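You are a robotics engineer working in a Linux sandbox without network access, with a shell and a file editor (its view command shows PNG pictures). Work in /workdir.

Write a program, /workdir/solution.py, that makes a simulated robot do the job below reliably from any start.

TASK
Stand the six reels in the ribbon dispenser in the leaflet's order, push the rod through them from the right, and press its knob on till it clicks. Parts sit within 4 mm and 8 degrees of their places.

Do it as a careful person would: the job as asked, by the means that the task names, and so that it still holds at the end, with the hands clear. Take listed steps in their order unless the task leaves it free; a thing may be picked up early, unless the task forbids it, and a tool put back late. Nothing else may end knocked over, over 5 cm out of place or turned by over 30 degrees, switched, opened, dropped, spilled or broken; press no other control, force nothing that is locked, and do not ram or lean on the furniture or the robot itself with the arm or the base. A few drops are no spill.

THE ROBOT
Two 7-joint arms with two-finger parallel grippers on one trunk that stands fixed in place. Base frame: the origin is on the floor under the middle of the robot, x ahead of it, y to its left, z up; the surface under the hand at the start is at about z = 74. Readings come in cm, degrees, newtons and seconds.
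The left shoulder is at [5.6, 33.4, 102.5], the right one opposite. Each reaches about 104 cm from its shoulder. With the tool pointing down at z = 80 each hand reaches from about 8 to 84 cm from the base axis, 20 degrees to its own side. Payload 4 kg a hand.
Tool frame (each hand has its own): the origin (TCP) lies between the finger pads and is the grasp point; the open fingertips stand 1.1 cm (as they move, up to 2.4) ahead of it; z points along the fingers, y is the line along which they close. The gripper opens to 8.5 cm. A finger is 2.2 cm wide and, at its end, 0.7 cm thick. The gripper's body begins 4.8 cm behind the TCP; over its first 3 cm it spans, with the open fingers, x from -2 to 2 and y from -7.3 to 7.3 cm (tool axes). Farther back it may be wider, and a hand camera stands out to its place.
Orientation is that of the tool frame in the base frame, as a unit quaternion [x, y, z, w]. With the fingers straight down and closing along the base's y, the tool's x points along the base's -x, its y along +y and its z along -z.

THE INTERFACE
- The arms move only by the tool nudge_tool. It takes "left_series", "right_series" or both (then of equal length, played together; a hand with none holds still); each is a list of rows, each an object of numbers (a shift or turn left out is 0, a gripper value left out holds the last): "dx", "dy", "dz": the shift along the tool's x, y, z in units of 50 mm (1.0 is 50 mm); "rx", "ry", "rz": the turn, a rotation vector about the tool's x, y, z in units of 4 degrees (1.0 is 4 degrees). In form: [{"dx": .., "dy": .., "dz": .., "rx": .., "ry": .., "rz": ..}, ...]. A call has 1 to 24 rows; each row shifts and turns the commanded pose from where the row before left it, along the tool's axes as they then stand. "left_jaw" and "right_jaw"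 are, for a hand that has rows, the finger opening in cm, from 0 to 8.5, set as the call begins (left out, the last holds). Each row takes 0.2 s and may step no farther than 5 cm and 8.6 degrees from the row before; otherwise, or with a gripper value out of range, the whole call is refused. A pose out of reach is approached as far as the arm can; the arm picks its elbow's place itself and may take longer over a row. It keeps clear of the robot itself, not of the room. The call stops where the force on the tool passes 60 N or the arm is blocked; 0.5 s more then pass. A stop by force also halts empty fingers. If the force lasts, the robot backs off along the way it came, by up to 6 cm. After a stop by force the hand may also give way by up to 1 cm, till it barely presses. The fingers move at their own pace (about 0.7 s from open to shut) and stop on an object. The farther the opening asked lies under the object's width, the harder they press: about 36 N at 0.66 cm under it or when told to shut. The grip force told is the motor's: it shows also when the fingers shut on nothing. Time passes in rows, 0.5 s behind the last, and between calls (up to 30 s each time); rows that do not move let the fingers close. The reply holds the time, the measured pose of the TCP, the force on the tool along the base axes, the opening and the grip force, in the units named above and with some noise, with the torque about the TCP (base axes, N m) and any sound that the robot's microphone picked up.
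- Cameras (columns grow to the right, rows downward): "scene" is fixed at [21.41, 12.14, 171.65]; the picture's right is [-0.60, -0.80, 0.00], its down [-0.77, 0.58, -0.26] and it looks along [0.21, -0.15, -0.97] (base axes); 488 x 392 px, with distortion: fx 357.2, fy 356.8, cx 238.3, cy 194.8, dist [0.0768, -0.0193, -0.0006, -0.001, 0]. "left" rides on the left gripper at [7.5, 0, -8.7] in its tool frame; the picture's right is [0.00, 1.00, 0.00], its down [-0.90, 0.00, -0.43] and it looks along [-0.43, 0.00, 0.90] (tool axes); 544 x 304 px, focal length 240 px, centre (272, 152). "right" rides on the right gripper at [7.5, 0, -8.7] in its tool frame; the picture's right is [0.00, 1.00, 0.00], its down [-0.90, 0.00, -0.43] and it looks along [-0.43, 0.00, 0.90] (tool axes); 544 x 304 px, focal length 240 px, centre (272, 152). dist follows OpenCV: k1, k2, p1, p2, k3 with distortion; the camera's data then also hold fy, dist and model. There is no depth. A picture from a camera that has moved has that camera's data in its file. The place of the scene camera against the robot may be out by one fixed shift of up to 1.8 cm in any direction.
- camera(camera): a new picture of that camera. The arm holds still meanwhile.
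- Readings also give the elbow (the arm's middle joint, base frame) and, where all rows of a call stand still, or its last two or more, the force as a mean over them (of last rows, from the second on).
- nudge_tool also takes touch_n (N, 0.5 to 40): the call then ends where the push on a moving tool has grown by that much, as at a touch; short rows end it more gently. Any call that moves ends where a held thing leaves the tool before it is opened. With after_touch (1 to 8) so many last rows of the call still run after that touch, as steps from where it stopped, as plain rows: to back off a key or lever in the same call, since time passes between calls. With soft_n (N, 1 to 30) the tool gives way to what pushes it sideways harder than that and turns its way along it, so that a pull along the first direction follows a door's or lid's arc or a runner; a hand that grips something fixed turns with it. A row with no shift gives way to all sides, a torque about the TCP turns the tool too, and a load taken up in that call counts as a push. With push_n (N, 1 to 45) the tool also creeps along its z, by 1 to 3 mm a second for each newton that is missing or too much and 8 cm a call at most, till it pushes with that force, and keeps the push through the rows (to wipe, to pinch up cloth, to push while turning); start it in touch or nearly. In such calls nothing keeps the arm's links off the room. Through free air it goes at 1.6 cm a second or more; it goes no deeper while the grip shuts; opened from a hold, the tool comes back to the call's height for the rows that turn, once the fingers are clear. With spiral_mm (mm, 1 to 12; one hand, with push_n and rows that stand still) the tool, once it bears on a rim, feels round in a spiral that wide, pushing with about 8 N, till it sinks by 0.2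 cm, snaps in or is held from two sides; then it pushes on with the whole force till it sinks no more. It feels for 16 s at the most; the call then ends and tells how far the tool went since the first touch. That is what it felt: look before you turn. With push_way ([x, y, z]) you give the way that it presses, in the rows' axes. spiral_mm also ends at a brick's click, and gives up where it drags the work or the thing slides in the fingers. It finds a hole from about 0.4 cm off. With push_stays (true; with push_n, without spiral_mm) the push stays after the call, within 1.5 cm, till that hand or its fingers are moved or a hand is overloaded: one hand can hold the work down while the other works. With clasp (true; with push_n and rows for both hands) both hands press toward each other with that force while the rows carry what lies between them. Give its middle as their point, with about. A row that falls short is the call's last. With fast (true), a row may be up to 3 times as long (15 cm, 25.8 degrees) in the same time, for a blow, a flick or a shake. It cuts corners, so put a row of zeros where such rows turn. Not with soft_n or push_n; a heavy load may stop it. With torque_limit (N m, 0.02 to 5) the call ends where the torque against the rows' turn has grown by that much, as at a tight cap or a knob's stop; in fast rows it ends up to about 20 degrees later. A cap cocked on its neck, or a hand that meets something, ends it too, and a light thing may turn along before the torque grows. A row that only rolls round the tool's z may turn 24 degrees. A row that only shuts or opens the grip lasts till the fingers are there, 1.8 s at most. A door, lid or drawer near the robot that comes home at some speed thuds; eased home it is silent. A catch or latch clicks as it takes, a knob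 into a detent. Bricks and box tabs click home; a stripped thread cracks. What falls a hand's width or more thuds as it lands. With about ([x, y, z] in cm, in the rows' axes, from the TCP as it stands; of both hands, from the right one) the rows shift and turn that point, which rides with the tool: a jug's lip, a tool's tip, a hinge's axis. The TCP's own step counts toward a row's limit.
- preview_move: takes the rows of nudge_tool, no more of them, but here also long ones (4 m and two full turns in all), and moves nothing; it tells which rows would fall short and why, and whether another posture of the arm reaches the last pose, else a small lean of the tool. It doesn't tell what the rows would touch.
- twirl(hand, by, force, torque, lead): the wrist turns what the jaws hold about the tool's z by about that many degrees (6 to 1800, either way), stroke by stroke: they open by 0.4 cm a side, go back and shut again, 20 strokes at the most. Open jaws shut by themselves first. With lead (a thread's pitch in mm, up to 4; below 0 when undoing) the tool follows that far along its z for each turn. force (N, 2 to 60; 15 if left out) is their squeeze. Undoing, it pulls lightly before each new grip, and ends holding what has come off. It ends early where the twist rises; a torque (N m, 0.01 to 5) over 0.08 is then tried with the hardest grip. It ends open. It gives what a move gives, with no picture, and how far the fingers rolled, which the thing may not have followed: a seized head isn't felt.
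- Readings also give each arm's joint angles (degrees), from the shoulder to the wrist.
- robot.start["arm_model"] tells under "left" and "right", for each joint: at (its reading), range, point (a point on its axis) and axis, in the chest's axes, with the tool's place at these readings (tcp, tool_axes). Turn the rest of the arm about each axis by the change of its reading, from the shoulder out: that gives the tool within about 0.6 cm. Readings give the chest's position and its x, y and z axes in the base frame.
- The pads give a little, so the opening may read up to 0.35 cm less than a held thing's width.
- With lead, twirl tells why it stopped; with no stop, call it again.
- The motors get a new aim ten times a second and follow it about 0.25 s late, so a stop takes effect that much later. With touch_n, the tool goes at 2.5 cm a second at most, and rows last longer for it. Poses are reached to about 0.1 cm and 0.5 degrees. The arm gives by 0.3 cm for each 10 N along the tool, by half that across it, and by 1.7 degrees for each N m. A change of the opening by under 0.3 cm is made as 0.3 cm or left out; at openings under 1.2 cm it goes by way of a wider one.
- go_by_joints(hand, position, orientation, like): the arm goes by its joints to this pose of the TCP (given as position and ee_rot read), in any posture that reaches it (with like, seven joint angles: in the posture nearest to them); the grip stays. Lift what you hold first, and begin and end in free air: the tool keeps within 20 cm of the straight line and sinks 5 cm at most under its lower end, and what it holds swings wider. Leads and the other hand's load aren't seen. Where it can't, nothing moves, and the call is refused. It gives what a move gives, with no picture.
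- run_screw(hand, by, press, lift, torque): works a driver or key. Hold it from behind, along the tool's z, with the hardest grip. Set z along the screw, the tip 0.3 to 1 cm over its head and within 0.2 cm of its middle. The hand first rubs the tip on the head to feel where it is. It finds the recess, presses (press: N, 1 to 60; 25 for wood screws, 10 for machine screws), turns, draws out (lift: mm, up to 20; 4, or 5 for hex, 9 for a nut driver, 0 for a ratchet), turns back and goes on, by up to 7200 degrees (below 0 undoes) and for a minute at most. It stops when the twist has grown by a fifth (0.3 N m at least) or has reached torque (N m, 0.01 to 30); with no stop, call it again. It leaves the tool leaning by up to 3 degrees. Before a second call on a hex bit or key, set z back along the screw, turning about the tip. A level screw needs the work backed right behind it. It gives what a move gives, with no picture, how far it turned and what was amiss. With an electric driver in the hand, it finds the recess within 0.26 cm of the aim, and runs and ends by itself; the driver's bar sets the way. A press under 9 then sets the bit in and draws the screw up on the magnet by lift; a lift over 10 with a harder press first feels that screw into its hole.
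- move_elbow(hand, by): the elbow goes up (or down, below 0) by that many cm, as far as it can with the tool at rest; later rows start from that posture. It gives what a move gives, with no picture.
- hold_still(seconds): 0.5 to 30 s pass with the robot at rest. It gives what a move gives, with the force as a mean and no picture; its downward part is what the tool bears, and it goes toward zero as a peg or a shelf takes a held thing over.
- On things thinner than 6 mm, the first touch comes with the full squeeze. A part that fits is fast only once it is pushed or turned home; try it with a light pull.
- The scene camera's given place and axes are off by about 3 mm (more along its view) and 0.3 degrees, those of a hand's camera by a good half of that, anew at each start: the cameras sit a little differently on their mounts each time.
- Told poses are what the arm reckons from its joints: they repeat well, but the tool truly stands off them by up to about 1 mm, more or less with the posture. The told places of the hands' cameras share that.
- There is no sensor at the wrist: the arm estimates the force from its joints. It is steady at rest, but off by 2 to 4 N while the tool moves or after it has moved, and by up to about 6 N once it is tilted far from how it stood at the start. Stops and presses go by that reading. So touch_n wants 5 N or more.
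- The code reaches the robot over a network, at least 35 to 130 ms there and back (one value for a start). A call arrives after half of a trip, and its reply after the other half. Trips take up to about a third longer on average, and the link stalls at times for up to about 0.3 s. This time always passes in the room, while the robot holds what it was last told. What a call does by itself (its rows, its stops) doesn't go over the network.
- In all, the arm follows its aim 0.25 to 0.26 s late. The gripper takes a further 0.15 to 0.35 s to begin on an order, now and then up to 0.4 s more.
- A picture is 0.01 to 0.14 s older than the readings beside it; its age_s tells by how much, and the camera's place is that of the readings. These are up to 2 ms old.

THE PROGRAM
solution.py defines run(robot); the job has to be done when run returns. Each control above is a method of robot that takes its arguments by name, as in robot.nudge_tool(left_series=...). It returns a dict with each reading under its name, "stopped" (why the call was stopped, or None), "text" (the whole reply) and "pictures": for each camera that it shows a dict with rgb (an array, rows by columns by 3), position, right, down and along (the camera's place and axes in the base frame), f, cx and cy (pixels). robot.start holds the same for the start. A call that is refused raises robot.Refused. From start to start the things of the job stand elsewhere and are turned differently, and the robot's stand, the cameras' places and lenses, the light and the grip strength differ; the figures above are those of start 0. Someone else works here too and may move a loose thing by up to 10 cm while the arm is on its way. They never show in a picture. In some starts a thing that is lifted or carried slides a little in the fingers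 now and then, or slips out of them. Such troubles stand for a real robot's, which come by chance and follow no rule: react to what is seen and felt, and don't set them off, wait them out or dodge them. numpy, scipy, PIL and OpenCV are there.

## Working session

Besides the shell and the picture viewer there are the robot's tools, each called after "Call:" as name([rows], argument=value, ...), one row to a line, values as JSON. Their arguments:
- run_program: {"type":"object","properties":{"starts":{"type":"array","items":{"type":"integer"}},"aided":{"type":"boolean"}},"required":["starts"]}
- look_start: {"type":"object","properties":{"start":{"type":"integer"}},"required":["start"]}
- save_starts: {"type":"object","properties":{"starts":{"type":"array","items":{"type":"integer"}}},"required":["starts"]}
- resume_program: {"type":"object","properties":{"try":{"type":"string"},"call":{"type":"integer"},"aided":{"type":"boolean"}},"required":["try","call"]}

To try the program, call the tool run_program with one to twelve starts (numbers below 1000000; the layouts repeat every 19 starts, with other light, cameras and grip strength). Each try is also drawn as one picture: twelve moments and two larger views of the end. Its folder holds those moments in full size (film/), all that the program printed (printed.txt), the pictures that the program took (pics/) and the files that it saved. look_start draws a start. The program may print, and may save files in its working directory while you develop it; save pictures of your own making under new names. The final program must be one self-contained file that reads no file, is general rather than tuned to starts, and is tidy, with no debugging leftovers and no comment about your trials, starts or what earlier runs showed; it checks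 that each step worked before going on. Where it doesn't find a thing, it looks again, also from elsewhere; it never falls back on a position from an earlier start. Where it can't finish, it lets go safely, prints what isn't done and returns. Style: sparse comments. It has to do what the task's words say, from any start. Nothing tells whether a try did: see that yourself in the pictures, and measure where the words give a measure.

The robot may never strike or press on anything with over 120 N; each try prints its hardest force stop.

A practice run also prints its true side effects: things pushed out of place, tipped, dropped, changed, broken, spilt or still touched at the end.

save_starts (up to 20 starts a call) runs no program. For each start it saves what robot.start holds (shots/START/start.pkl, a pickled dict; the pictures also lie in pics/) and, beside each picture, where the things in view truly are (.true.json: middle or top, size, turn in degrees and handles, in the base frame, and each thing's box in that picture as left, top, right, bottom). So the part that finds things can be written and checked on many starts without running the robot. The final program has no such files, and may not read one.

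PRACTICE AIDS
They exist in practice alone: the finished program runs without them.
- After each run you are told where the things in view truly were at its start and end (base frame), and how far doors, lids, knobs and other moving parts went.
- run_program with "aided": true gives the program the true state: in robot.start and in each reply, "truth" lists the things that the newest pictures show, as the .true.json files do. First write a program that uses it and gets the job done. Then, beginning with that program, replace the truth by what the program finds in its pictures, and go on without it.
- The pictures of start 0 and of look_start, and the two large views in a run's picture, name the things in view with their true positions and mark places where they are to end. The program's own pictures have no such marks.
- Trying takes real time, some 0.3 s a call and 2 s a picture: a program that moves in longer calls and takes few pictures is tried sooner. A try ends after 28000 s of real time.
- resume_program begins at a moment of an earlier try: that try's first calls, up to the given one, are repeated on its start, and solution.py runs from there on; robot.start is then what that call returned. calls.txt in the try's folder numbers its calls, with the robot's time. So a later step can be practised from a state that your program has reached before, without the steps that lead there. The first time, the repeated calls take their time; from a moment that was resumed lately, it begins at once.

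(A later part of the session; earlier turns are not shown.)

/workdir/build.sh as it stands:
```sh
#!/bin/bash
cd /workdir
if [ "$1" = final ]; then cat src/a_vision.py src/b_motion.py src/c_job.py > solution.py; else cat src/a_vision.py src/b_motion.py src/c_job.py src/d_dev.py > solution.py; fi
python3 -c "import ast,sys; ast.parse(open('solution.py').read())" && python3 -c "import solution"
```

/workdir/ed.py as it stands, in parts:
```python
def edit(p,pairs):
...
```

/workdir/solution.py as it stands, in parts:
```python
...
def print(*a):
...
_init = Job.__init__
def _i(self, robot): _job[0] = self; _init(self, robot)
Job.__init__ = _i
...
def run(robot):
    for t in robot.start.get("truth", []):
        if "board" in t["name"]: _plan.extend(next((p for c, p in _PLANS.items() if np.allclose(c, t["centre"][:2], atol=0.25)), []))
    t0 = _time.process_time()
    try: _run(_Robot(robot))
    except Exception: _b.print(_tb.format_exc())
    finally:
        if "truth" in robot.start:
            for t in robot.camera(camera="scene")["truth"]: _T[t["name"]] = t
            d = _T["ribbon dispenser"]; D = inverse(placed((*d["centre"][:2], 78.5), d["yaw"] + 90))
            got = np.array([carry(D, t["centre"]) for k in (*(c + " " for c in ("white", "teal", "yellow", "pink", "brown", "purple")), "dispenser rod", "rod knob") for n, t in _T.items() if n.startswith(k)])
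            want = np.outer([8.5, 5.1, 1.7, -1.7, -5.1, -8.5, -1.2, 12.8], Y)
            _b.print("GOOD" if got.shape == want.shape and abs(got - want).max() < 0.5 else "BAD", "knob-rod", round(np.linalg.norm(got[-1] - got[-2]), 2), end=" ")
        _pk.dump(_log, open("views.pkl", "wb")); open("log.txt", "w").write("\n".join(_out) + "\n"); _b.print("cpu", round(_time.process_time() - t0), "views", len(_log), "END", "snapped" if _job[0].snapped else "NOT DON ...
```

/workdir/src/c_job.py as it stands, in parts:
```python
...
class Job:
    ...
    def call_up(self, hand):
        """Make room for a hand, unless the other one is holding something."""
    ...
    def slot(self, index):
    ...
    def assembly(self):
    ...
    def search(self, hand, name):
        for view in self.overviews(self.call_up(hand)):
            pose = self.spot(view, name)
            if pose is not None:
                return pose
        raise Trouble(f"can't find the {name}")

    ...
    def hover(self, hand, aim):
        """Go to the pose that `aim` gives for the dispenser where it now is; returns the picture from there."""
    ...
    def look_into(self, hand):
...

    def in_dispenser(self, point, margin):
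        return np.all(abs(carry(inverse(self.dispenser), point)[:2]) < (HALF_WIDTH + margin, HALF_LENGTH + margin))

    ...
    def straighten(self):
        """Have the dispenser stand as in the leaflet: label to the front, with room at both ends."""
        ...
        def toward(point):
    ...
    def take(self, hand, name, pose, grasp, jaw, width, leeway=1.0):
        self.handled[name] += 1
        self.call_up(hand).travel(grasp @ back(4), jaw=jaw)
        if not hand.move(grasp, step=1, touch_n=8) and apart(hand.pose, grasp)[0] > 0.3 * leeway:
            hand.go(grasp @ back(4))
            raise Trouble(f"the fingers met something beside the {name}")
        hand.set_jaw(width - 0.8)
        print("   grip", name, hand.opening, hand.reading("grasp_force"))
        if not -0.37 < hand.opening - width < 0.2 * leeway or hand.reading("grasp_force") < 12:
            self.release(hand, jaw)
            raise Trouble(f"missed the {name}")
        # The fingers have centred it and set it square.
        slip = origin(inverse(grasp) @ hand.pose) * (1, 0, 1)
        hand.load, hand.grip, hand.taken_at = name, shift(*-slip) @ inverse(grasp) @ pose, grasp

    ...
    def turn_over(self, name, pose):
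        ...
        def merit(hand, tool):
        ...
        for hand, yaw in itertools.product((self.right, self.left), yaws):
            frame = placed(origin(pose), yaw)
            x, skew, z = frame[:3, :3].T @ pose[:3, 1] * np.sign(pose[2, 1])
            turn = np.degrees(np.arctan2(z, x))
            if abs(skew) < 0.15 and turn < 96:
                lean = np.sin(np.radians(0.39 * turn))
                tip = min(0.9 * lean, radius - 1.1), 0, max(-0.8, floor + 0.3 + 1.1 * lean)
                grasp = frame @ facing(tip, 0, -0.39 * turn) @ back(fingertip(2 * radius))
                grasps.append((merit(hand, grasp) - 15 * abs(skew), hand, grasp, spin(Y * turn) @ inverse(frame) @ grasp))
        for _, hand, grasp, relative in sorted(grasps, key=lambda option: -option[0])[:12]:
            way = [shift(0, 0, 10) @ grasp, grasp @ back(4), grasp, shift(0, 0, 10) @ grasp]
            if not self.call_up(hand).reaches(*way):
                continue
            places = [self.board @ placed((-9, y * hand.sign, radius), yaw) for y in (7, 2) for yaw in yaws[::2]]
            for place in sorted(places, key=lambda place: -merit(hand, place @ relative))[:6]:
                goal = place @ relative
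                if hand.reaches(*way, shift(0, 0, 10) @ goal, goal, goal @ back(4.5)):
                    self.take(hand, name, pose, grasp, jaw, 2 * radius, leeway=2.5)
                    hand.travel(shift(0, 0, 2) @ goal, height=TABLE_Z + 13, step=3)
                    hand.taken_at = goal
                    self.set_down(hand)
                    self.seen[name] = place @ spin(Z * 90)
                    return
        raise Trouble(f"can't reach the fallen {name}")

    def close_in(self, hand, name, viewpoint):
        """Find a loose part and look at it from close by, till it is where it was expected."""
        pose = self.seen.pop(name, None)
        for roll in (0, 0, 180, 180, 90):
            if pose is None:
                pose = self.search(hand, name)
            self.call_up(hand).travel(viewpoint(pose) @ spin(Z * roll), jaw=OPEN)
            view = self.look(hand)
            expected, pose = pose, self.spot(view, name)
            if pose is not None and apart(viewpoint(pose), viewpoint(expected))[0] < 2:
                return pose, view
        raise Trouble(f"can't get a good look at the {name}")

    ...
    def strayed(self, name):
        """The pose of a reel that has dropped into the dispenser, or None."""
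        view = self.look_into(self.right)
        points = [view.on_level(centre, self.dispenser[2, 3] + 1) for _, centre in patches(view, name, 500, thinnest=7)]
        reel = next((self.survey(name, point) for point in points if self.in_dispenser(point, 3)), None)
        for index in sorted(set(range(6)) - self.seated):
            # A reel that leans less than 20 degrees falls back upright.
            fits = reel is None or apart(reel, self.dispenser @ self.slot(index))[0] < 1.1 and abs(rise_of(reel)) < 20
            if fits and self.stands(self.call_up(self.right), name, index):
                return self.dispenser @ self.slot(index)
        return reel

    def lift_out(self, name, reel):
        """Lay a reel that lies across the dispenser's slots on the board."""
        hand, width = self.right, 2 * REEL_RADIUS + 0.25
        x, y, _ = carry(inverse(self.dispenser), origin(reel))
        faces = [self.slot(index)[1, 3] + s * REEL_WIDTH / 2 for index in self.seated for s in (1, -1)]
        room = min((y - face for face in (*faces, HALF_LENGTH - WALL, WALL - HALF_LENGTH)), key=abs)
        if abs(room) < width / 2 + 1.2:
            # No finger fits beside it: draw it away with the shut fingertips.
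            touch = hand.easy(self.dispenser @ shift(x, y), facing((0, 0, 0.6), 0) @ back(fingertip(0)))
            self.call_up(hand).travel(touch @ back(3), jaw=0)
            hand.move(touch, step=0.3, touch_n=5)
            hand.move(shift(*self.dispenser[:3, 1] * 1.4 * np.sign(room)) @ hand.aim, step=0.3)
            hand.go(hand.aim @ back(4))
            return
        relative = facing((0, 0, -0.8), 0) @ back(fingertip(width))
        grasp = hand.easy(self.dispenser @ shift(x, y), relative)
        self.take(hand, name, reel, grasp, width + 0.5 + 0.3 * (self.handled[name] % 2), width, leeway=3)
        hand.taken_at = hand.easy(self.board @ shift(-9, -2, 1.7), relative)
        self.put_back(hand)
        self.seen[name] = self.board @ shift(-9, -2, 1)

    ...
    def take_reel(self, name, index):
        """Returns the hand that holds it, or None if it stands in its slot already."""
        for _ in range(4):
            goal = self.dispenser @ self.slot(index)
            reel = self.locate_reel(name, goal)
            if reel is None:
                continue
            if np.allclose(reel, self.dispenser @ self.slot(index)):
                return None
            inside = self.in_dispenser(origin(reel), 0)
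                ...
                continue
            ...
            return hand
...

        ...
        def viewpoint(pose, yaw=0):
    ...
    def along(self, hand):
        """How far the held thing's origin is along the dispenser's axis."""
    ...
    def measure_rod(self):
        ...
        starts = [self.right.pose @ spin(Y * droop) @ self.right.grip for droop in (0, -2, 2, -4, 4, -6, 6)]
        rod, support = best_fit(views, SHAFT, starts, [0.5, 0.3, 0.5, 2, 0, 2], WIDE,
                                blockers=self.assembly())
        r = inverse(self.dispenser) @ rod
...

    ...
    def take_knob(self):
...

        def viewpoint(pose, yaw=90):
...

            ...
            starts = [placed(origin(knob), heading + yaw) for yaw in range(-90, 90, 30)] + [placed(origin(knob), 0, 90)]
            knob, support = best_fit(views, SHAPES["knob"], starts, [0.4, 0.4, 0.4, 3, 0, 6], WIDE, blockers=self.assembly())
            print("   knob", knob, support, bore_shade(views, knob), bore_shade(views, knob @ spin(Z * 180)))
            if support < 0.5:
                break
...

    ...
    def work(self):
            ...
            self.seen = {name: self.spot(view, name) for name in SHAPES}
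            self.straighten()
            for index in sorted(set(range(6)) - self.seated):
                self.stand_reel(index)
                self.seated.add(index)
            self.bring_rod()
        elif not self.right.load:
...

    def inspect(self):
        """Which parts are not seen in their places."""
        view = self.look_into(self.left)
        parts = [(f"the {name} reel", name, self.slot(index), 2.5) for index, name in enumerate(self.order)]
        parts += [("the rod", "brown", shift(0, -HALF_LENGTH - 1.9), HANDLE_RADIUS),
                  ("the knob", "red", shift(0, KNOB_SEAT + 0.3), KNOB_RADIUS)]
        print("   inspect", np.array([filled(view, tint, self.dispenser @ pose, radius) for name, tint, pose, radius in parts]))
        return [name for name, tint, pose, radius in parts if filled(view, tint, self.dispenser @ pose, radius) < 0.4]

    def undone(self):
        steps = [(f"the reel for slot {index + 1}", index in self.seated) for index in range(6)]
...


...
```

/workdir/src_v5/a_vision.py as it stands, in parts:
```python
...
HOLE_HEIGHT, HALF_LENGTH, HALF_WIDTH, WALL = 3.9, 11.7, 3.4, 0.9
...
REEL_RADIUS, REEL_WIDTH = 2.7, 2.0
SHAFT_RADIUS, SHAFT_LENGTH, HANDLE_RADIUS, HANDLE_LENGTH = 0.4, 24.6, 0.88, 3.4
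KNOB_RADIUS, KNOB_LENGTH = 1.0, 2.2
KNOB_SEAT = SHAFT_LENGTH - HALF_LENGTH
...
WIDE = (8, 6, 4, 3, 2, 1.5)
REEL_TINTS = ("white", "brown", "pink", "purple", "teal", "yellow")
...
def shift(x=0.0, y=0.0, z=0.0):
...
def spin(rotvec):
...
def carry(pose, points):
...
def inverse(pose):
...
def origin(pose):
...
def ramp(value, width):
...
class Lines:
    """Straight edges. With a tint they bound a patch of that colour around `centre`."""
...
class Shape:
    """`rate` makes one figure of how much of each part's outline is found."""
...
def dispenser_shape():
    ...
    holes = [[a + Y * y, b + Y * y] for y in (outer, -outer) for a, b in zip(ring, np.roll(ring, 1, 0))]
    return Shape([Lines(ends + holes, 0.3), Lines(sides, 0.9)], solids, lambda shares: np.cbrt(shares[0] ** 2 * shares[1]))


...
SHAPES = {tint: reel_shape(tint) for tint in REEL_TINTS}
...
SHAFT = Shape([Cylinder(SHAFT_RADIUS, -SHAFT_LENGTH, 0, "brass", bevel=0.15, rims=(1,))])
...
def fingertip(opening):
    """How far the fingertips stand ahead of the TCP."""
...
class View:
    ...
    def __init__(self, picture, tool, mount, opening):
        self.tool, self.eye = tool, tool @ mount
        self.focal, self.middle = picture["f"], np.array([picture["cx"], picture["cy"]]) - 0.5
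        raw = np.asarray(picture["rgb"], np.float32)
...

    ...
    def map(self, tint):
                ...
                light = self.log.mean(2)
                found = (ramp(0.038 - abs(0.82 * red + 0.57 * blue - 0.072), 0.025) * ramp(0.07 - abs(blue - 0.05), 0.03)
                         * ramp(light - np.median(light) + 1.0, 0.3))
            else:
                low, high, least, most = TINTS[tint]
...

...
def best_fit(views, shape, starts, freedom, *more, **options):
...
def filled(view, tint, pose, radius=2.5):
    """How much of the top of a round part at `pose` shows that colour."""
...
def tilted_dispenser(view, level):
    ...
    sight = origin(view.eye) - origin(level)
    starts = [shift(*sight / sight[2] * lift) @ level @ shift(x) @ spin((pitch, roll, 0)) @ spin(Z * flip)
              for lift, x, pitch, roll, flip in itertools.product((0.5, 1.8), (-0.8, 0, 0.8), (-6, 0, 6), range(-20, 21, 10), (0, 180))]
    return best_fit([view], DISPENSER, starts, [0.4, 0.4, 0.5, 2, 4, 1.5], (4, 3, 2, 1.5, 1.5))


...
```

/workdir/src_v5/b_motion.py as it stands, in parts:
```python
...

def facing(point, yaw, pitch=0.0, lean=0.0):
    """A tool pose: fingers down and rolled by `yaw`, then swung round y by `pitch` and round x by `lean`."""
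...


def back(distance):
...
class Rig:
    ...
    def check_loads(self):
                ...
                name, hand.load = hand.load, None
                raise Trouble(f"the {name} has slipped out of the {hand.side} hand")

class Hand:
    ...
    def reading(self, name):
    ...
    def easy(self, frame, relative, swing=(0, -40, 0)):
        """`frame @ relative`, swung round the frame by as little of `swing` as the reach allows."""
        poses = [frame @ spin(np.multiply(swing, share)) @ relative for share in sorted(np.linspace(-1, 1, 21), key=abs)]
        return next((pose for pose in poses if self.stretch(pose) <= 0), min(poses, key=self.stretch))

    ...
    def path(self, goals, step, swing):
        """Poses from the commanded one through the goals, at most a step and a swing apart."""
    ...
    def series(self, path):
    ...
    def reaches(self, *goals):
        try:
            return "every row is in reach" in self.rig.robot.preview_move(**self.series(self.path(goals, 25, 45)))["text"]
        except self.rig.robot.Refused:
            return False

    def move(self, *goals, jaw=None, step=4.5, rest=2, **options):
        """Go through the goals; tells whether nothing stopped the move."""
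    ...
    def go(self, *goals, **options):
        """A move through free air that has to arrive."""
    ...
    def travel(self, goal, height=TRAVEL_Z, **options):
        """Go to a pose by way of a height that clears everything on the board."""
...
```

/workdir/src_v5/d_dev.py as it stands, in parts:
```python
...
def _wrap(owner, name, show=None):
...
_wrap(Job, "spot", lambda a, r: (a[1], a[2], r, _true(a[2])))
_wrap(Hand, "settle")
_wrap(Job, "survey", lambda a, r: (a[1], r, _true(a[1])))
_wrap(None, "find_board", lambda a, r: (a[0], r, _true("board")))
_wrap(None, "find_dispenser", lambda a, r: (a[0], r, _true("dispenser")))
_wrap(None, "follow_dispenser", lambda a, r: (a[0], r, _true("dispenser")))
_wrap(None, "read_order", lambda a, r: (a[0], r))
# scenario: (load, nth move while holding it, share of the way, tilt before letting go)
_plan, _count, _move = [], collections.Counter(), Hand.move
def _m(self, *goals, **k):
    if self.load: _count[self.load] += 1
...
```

```bash
cd /workdir && for s in 3 7 2 14; do echo == $s; grep -E "survey|grip|Setback|turn_over|DROP|take |stand_reel|  !" runs/037_start$s/log.txt | cut -c1-130 | sed -n '/DROP/,$p' | head -19; done
```

```text
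== 3
DROP teal [48.37  0.48 84.43] yaw -1.3 rise -0.1
Setback: the teal has slipped out of the right hand.
[54] stand_reel 1
   survey teal [46.96  0.47 78.99] yaw 179.2 rise 17.6 TRUE [47.0, 0.4, 79.1] 153.0 109
[66] take left teal
      !70 ["stopped in row 4 (left hand): the force on the tool changed by as much as was asked; the commanded pose now lies on th
Setback: the fingers met something beside the teal.
[78] stand_reel 1
   survey teal [46.83 -0.26 78.6 ] yaw -2.1 rise -0.1 TRUE [46.9, -0.3, 78.4] 179.0 90
[90] stand_reel 2
[92] take right yellow
   grip yellow 2.00 41.50
[103] stand_reel 3
[105] take right pink
   grip pink 2.00 41.70
[116] stand_reel 4
[118] take right brown
   grip brown 2.00 41.60
[129] stand_reel 5
== 7
DROP pink [ 72.38 -17.16  84.4 ] yaw 0.6 rise 0.1
Setback: the pink has slipped out of the right hand.
[78] stand_reel 3
   survey pink [ 72.18 -14.96  79.15] yaw -179.8 rise 25.6 TRUE [72.2, -14.9, 79.1] 114.0 118
[86] take right pink
      !88 ["stopped in row 4 (right hand): the force on the tool changed by as much as was asked; the commanded pose now lies on t
Setback: the fingers met something beside the pink.
[95] stand_reel 3
   survey pink [ 72.17 -15.08  79.08] yaw 179.8 rise 18.4 TRUE [72.2, -15.1, 79.2] 119.0 112
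[105] take right pink
      !107 ["stopped in row 4 (right hand): the force on the tool changed by as much as was asked; the commanded pose now lies on 
Setback: the fingers met something beside the pink.
[114] stand_reel 3
   survey pink [ 72.3  -15.95  78.63] yaw -179.3 rise -0.7 TRUE [72.3, -16.0, 78.4] -180.0 90
[124] stand_reel 4
[126] take right brown
   grip brown 2.01 37.90
[137] stand_reel 5
[139] take right purple
== 2
DROP brown [ 50.63 -17.88  84.54] yaw -0.9 rise -0.1
Setback: the brown has slipped out of the right hand.
[93] stand_reel 4
   survey brown [ 50.58 -15.58  79.04] yaw 179.1 rise 19.7 TRUE [50.6, -15.6, 79.2] 58.0 112
[103] take right brown
      !105 ["stopped in row 5 (right hand): the force on the tool changed by as much as was asked; the commanded pose now lies on 
Setback: the fingers met something beside the brown.
[112] stand_reel 4
   survey brown [ 50.5  -16.4   78.61] yaw 178.7 rise 1.4 TRUE [50.5, -16.4, 78.5] -1.0 90
[122] stand_reel 5
[124] take right purple
   grip purple 2.00 30.60
[140] take right rod
   grip rod 1.76 30.50
[193] take left knob
   grip knob 1.96 31.20
      !211 ['heard: snap'] [58.0, 52.9, 41.7, 82.3, -36.4, 59.7, -98.7] [-0.9, 39.0, 0.6, 105.9, -25.2, 38.2, -69.3]
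== 14
DROP yellow [ 56.07 -10.75  84.5 ] yaw 0.1 rise -0.0
Setback: the yellow has slipped out of the right hand.
[56] stand_reel 2
   survey yellow [ 56.3  -11.13  80.37] yaw -178.1 rise -0.2 TRUE [56.3, -11.2, 80.3] 2.0 90
[64] take right yellow
   grip yellow 2.00 25.60
[75] stand_reel 3
[77] take right pink
   grip pink 2.00 25.50
[88] stand_reel 4
[90] take right brown
   grip brown 2.00 31.70
[101] stand_reel 5
[103] take right purple
   grip purple 2.00 25.00
[119] take right rod
   grip rod 1.76 23.30
[179] take left knob
   grip knob 2.00 25.00
```

```bash
cd /workdir && ./build.sh && sed -i 's/^def _i(self, robot): _job\[0\] = self; _init(self, robot)/def _i(self, robot): _job[0] = self; _init(self, robot); self.seated.add(0); self.handled.update(["teal", "white"])/' solution.py && grep -n "^def _i" solution.py && sed -n 46,56p runs/036_start3/calls.txt | cut -c1-150
```

```text
1472:def _i(self, robot): _job[0] = self; _init(self, robot); self.seated.add(0); self.handled.update(["teal", "white"])
46 97.7 s nudge_tool
47 98.9 s nudge_tool
48 100.1 s nudge_tool
49 101.3 s nudge_tool
50 102.5 s nudge_tool
51 106.0 s nudge_tool
52 106.1 s camera
53 111.0 s nudge_tool
54 111.1 s camera
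55 113.0 s nudge_tool
56 113.1 s camera
```

Call:
resume_program(try="036_start3", call=52, aided=true)

```text
start 3: the program ran to its end; ended at 106 s after 1 calls; force stops 0; side effects: none; picture: runs/038_start3/film.png
truly, at the start (base frame, cm): ribbon dispenser middle [46.7, -5.3, 77.3], turned 75.0 degrees; white tulle reel middle [27.0, -29.3, 77.3], turned -1.0 degrees; teal tulle reel middle [27.7, 15.5, 77.3], turned -1.0 degrees; yellow satin reel middle [27.0, -34.5, 77.3], turned -1.0 degrees; pink lace reel middle [27.5, 5.1, 77.3], turned -1.0 degrees; brown velvet reel middle [27.1, -24.1, 77.3], turned -1.0 degrees; purple satin reel middle [27.6, 10.3, 77.3], turned -1.0 degrees; dispenser rod middle [35.0, -14.0, 76.6], turned 179.0 degrees; rod knob middle [35.3, 10.5, 76.2], turned 159.0 degrees; reel project board middle [36.7, -9.6, 75.3], turned -91.0 degrees; dispenser leaflet middle [67.8, -19.9, 87.3], turned -93.0 degrees
truly, at the end (base frame, cm): ribbon dispenser middle [46.8, -5.4, 77.3], turned -91.0 degrees; white tulle reel middle [46.9, 3.1, 78.4], turned 178.0 degrees; teal tulle reel middle [47.0, -1.5, 78.7], turned -151.0 degrees; yellow satin reel middle [27.0, -34.5, 77.3], turned -1.0 degrees; pink lace reel middle [27.5, 5.1, 77.3], turned -1.0 degrees; brown velvet reel middle [27.1, -24.1, 77.3], turned -1.0 degrees; purple satin reel middle [27.6, 10.3, 77.3], turned -1.0 degrees; dispenser rod middle [35.0, -14.0, 76.6], turned 179.0 degrees; rod knob middle [35.3, 10.5, 76.2], turned 159.0 degrees; reel project board middle [36.7, -9.6, 75.3], turned -91.0 degrees; dispenser leaflet middle [67.8, -19.9, 87.3], turned -93.0 degrees
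Traceback (most recent call last):
  File "solution.py", line 1508, in run
    try: _run(_Robot(robot))
         ~~~~^^^^^^^^^^^^^^^
  File "solution.py", line 1402, in run
    job.work()
    ~~~~~~~~^^
  File "solution.py", line 1367, in work
    self.find_board()
    ~~~~~~~~~~~~~~~^^
  File "solution.py", line 892, in find_board
    hand.calibrate(self.rig.reply["pictures"][hand.side])
                   ~~~~~~~~~~~~~~~~~~~~~~~~~~^^^^^^^^^^^
KeyError: 'left'

BAD knob-rod 24.51 cpu 0 views 0 END NOT DONE
```

```bash
cd /workdir && python3 - <<'EOF'
s=open('solution.py').read()
s=s.replace('''    t0 = _time.process_time()
''','''    t0 = _time.process_time()
    robot.start["pictures"].update({k: robot.camera(camera=k)["pictures"][k] for k in ("left", "right")})
''')
open('solution.py','w').write(s)
EOF
```

```text
(no output)
```

Call:
resume_program(try="036_start3", call=52, aided=true)

```text
start 3: the program ran to its end; ended at 536 s after 244 calls; force stops 0; side effects: none; picture: runs/039_start3/film.png
truly, at the start (base frame, cm): ribbon dispenser middle [46.7, -5.3, 77.3], turned 75.0 degrees; white tulle reel middle [27.0, -29.3, 77.3], turned -1.0 degrees; teal tulle reel middle [27.7, 15.5, 77.3], turned -1.0 degrees; yellow satin reel middle [27.0, -34.5, 77.3], turned -1.0 degrees; pink lace reel middle [27.5, 5.1, 77.3], turned -1.0 degrees; brown velvet reel middle [27.1, -24.1, 77.3], turned -1.0 degrees; purple satin reel middle [27.6, 10.3, 77.3], turned -1.0 degrees; dispenser rod middle [35.0, -14.0, 76.6], turned 179.0 degrees; rod knob middle [35.3, 10.5, 76.2], turned 159.0 degrees; reel project board middle [36.7, -9.6, 75.3], turned -91.0 degrees; dispenser leaflet middle [67.8, -19.9, 87.3], turned -93.0 degrees
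truly, at the end (base frame, cm): ribbon dispenser middle [46.9, -5.6, 77.3], turned -91.0 degrees; white tulle reel middle [46.9, 3.0, 78.4], turned 179.0 degrees; teal tulle reel middle [47.0, -0.4, 78.5], turned 179.0 degrees; yellow satin reel middle [46.9, -3.9, 78.5], turned 179.0 degrees; pink lace reel middle [47.0, -7.3, 78.5], turned -1.0 degrees; brown velvet reel middle [46.7, -10.7, 78.5], turned 179.0 degrees; purple satin reel middle [46.8, -14.1, 78.5], turned -1.0 degrees; dispenser rod middle [46.8, -6.8, 78.4], turned 179.0 degrees; rod knob middle [47.1, 7.2, 78.4], turned 179.0 degrees
64: Setback: missed the teal.
241: Done.
GOOD knob-rod 14.0 cpu 13 views 63 END snapped
```

```bash
cd /workdir && grep -E "survey|grip|Setback|turn_over|DROP|take |stand_reel|  !" runs/039_start3/log.txt | cut -c1-130 | head -20
```

```text
[13] stand_reel 1
   survey teal [46.99 -1.53 78.61] yaw 12.4 rise 73.6 TRUE [47.0, -1.5, 78.7] -151.0 19
      !25 ["stopped in row 11 (right hand): the force on the tool changed by as much as was asked; the commanded pose now lies on 
   survey teal [47.   -1.89 78.76] yaw 131.1 rise 86.2 TRUE [47.0, -1.9, 78.7] -150.0 0
      !37 ["stopped in row 11 (right hand): the force on the tool changed by as much as was asked; the commanded pose now lies on 
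   survey teal [46.99 -1.88 78.72] yaw 50.5 rise 85.5 TRUE [47.0, -1.9, 78.7] -150.0 0
      !49 ["stopped in row 11 (right hand): the force on the tool changed by as much as was asked; the commanded pose now lies on 
   survey teal [47.04 -2.56 78.63] yaw 177.5 rise 54.1 TRUE [47.0, -2.6, 78.8] -155.0 37
[59] take right teal
   grip teal 4.84 0.90
Setback: missed the teal.
[70] stand_reel 1
   survey teal [46.93 -2.66 78.98] yaw 178.4 rise 32.7 TRUE [46.9, -2.6, 79.1] -161.0 58
[78] take left teal
   grip teal 2.04 33.40
[90] stand_reel 2
[93] take right yellow
   grip yellow 2.04 41.90
[104] stand_reel 3
[106] take right pink
```

```bash
cd /workdir && cp -r src src_v6 && cat > e16.py <<'EOF'
from ed import edit
import re
p='src/c_job.py'
s=open(p).read()
s=re.sub(r'^ +print\("   .*\n','',s,flags=re.M)
s=re.sub(r'^ +r = inverse\(self.dispenser\) @ (rod|hand.held)\n','',s,flags=re.M)
open(p,'w').write(s)
edit(p, [
('''            # A reel that leans less than 20 degrees falls back upright.
''',''),
(('''    def lift_out(self, name, reel):''','''        relative = facing((0, 0, -0.8), 0)'''),
'''    def draw_aside(self, hand, x, y, way):
        """Drag what lies at a place in the dispenser along it, with the shut fingertips."""
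        touch = hand.easy(self.dispenser @ shift(x, y), facing((0, 0, 0.6), 0) @ back(fingertip(0)))
        self.call_up(hand).travel(touch @ back(3), jaw=0)
        hand.move(touch, step=0.3, touch_n=5)
        hand.move(shift(*self.dispenser[:3, 1] * way) @ hand.aim, step=0.3)
        hand.go(hand.aim @ back(4))

    def lift_out(self, name, reel):
        """Lay a reel that lies across the dispenser's slots on the board, or first make room for the fingers."""
        hand, width = self.right, 2 * REEL_RADIUS + 0.25
        x, y, _ = carry(inverse(self.dispenser), origin(reel))
        faces = [self.slot(index)[1, 3] + s * REEL_WIDTH / 2 for index in self.seated for s in (1, -1)]
        room = min((y - face for face in (*faces, HALF_LENGTH - WALL, WALL - HALF_LENGTH)), key=abs)
        if abs(room) < width / 2 + 1.2:
            self.draw_aside(hand, x, y, 1.6 * np.sign(room))
            return
'''),
('''        """Returns the hand that holds it, or None if it stands in its slot already."""
        for _ in range(4):''','''        """Returns the hand that holds it, or None if it stands in its slot already."""
        for _ in range(5):'''),
('''            self.straighten()
            for index''','''            self.straighten()
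            if self.seated:
                view = self.look_into(self.right)
                self.seated = {index for index in self.seated if self.shows_reel(view, index)}
            for index'''),
(('''    def inspect(self):''','''    def undone(self):'''),
'''    def inspect(self):
        """Which parts are not seen in their places."""
        view = self.look_into(self.left)
        missing = [f"the {name} reel" for index, name in enumerate(self.order) if not self.shows_reel(view, index)]
        ends = ("rod", "brown", -HALF_LENGTH - 1.9, HANDLE_RADIUS), ("knob", "red", KNOB_SEAT + 0.3, KNOB_RADIUS)
        return missing + [f"the {name}" for name, tint, y, radius in ends
                          if filled(view, tint, self.dispenser @ shift(0, y), radius) < 0.4]

'''),
('''    def in_dispenser(self, point, margin):''','''    def shows_reel(self, view, index):
        return filled(view, self.order[index], self.dispenser @ self.slot(index)) > 0.4

    def in_dispenser(self, point, margin):'''),
('''        rod, support = best_fit(views, SHAFT, starts, [0.5, 0.3, 0.5, 2, 0, 2], WIDE,
                                blockers=self.assembly())''','''        rod, support = best_fit(views, SHAFT, starts, [0.5, 0.3, 0.5, 2, 0, 2], WIDE, blockers=self.assembly())'''),
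('''f"the fingers met something beside the {name}"''','''f"the fingers met something beside the {called(name)}"'''),
('''f"missed the {name}"''','''f"missed the {called(name)}"'''),
('''f"can't find the {name}"''','''f"can't find the {called(name)}"'''),
('''f"can't reach the fallen {name}"''','''f"can't reach the fallen {called(name)}"'''),
('''f"can't get a good look at the {name}"''','''f"can't get a good look at the {called(name)}"'''),
])
edit('src/b_motion.py', [
('''f"the {name} has slipped''','''f"the {called(name)} has slipped'''),
('''def facing(point''','''def called(name):
    return f"{name} reel" if name in REEL_TINTS else name


def facing(point'''),
])
EOF
python3 e16.py && ./build.sh final && awk 'length>120{print FILENAME": "FNR": "length}' src/a_vision.py src/b_motion.py src/c_job.py; grep -n "print(" solution.py; python3 - <<'EOF'
import ast,re,collections
s=open('/workdir/solution.py').read(); t=ast.parse(s)
defs=[n.name for n in ast.walk(t) if isinstance(n,(ast.FunctionDef,ast.ClassDef))]+[x.id for n in t.body if isinstance(n,ast.Assign) for tg in n.targets for x in ast.walk(tg) if isinstance(x,ast.Name)]
defs+=[n.attr for n in ast.walk(t) if isinstance(n,ast.Attribute) and isinstance(n.ctx,ast.Store)]
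print([d for d in set(defs) if len(re.findall(r'\b'+d+r'\b',s))<2])
loads={n.attr for n in ast.walk(t) if isinstance(n,ast.Attribute) and isinstance(n.ctx,ast.Load)}
print({n.attr for n in ast.walk(t) if isinstance(n,ast.Attribute) and isinstance(n.ctx,ast.Store)}-loads)
for f in ast.walk(t):
    if isinstance(f,ast.FunctionDef):
        st={n.id for n in ast.walk(f) if isinstance(n,ast.Name) and isinstance(n.ctx,ast.Store)}|{a.arg for a in f.args.args}
        ld={n.id for n in ast.walk(f) if isinstance(n,ast.Name) and isinstance(n.ctx,ast.Load)}
        if st-ld-{'_','self'}: print(f.name,st-ld-{'_','self'})
EOF
```

```text
src/a_vision.py: 183: 123
src/a_vision.py: 287: 121
src/a_vision.py: 469: 136
src/b_motion.py: 117: 121
src/b_motion.py: 158: 122
src/c_job.py: 173: 127
src/c_job.py: 254: 122
src/c_job.py: 526: 125
1403:            print(f"Setback: {trouble}.")
1417:        print(f"Last look: {trouble}.")
1418:    print("Not done: " + ", ".join(undone) + "." if undone else "Done.")
['run']
{'tool'}
outline {'eye'}
```

```bash
cd /workdir && cat > e17.py <<'EOF'
from ed import edit
edit('src/a_vision.py', [
('''    return Shape([Lines(ends + holes, 0.3), Lines(sides, 0.9)], solids, lambda shares: np.cbrt(shares[0] ** 2 * shares[1]))
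''','''    parts = [Lines(ends + holes, 0.3), Lines(sides, 0.9)]
    return Shape(parts, solids, rate=lambda shares: np.cbrt(shares[0] ** 2 * shares[1]))
'''),
('''                found = (ramp(0.038 - abs(0.82 * red + 0.57 * blue - 0.072), 0.025) * ramp(0.07 - abs(blue - 0.05), 0.03)
                         * ramp(light - np.median(light) + 1.0, 0.3))
''','''                found = (ramp(0.038 - abs(0.82 * red + 0.57 * blue - 0.072), 0.025)
                         * ramp(0.07 - abs(blue - 0.05), 0.03) * ramp(light - np.median(light) + 1.0, 0.3))
'''),
('''    starts = [shift(*sight / sight[2] * lift) @ level @ shift(x) @ spin((pitch, roll, 0)) @ spin(Z * flip)
              for lift, x, pitch, roll, flip in itertools.product((0.5, 1.8), (-0.8, 0, 0.8), (-6, 0, 6), range(-20, 21, 10), (0, 180))]
''','''    choices = itertools.product((0.5, 1.8), (-0.8, 0, 0.8), (-6, 0, 6), range(-20, 21, 10), (0, 180))
    starts = [shift(*sight / sight[2] * lift) @ level @ shift(x) @ spin((pitch, roll, 0)) @ spin(Z * flip)
              for lift, x, pitch, roll, flip in choices]
'''),
('''        self.tool, self.eye = tool, tool @ mount
''','''        self.eye = tool @ mount
'''),
])
edit('src/b_motion.py', [
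('''        poses = [frame @ spin(np.multiply(swing, share)) @ relative for share in sorted(np.linspace(-1, 1, 21), key=abs)]
''','''        shares = sorted(np.linspace(-1, 1, 21), key=abs)
        poses = [frame @ spin(np.multiply(swing, share)) @ relative for share in shares]
'''),
('''            return "every row is in reach" in self.rig.robot.preview_move(**self.series(self.path(goals, 25, 45)))["text"]
        except self.rig.robot.Refused:
            return False
''','''            preview = self.rig.robot.preview_move(**self.series(self.path(goals, 25, 45)))
        except self.rig.robot.Refused:
            return False
        return "every row is in reach" in preview["text"]
'''),
])
edit('src/c_job.py', [
('''        for _ in range(5):
            view = self.hover(hand, lambda: hand.easy(toward(hand.shoulder * (1, 0, 0)), facing((0, 0, 0), 0, -15) @ back(12)))
''','''        def viewpoint():
            return hand.easy(toward(hand.shoulder * (1, 0, 0)), facing((0, 0, 0), 0, -15) @ back(12))

        for _ in range(5):
            view = self.hover(hand, viewpoint)
'''),
('''                grasps.append((merit(hand, grasp) - 15 * abs(skew), hand, grasp, spin(Y * turn) @ inverse(frame) @ grasp))
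''','''                relative = spin(Y * turn) @ inverse(frame) @ grasp
                grasps.append((merit(hand, grasp) - 15 * abs(skew), hand, grasp, relative))
'''),
('''            knob, support = best_fit(views, SHAPES["knob"], starts, [0.4, 0.4, 0.4, 3, 0, 6], WIDE, blockers=self.assembly())
''','''            knob, support = best_fit(views, SHAPES["knob"], starts, [0.4, 0.4, 0.4, 3, 0, 6], WIDE,
                                     blockers=self.assembly())
'''),
])
EOF
python3 e17.py && python3 - <<'EOF'
from ed import edit
edit('/workdir/src/d_dev.py',[('''_wrap(Hand, "settle")
''','''_wrap(Hand, "settle")
_wrap(Job, "measure_rod", lambda a, r: (r, inverse(a[0].dispenser) @ a[0].right.held))
_wrap(Job, "feed_rod", lambda a, r: (a[1], r, a[0].along(a[0].right)))
_wrap(Job, "tip_aside", lambda a, r: (r,))
_wrap(Job, "knob_in_hand", lambda a, r: (r,))
_wrap(Job, "slide", lambda a, r: (a[1], a[2], a[0].along(a[1]), a[1].reading("force")))
_wrap(Hand, "set_jaw", lambda a, r: (a[1], a[0].opening, a[0].reading("grasp_force")))
_wrap(None, "filled", lambda a, r: (a[0], a[1], r))
''')])
EOF
./build.sh && awk 'length>120{print FILENAME": "FNR": "length}' src/a_vision.py src/b_motion.py src/c_job.py
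```

```text
(no output)
```

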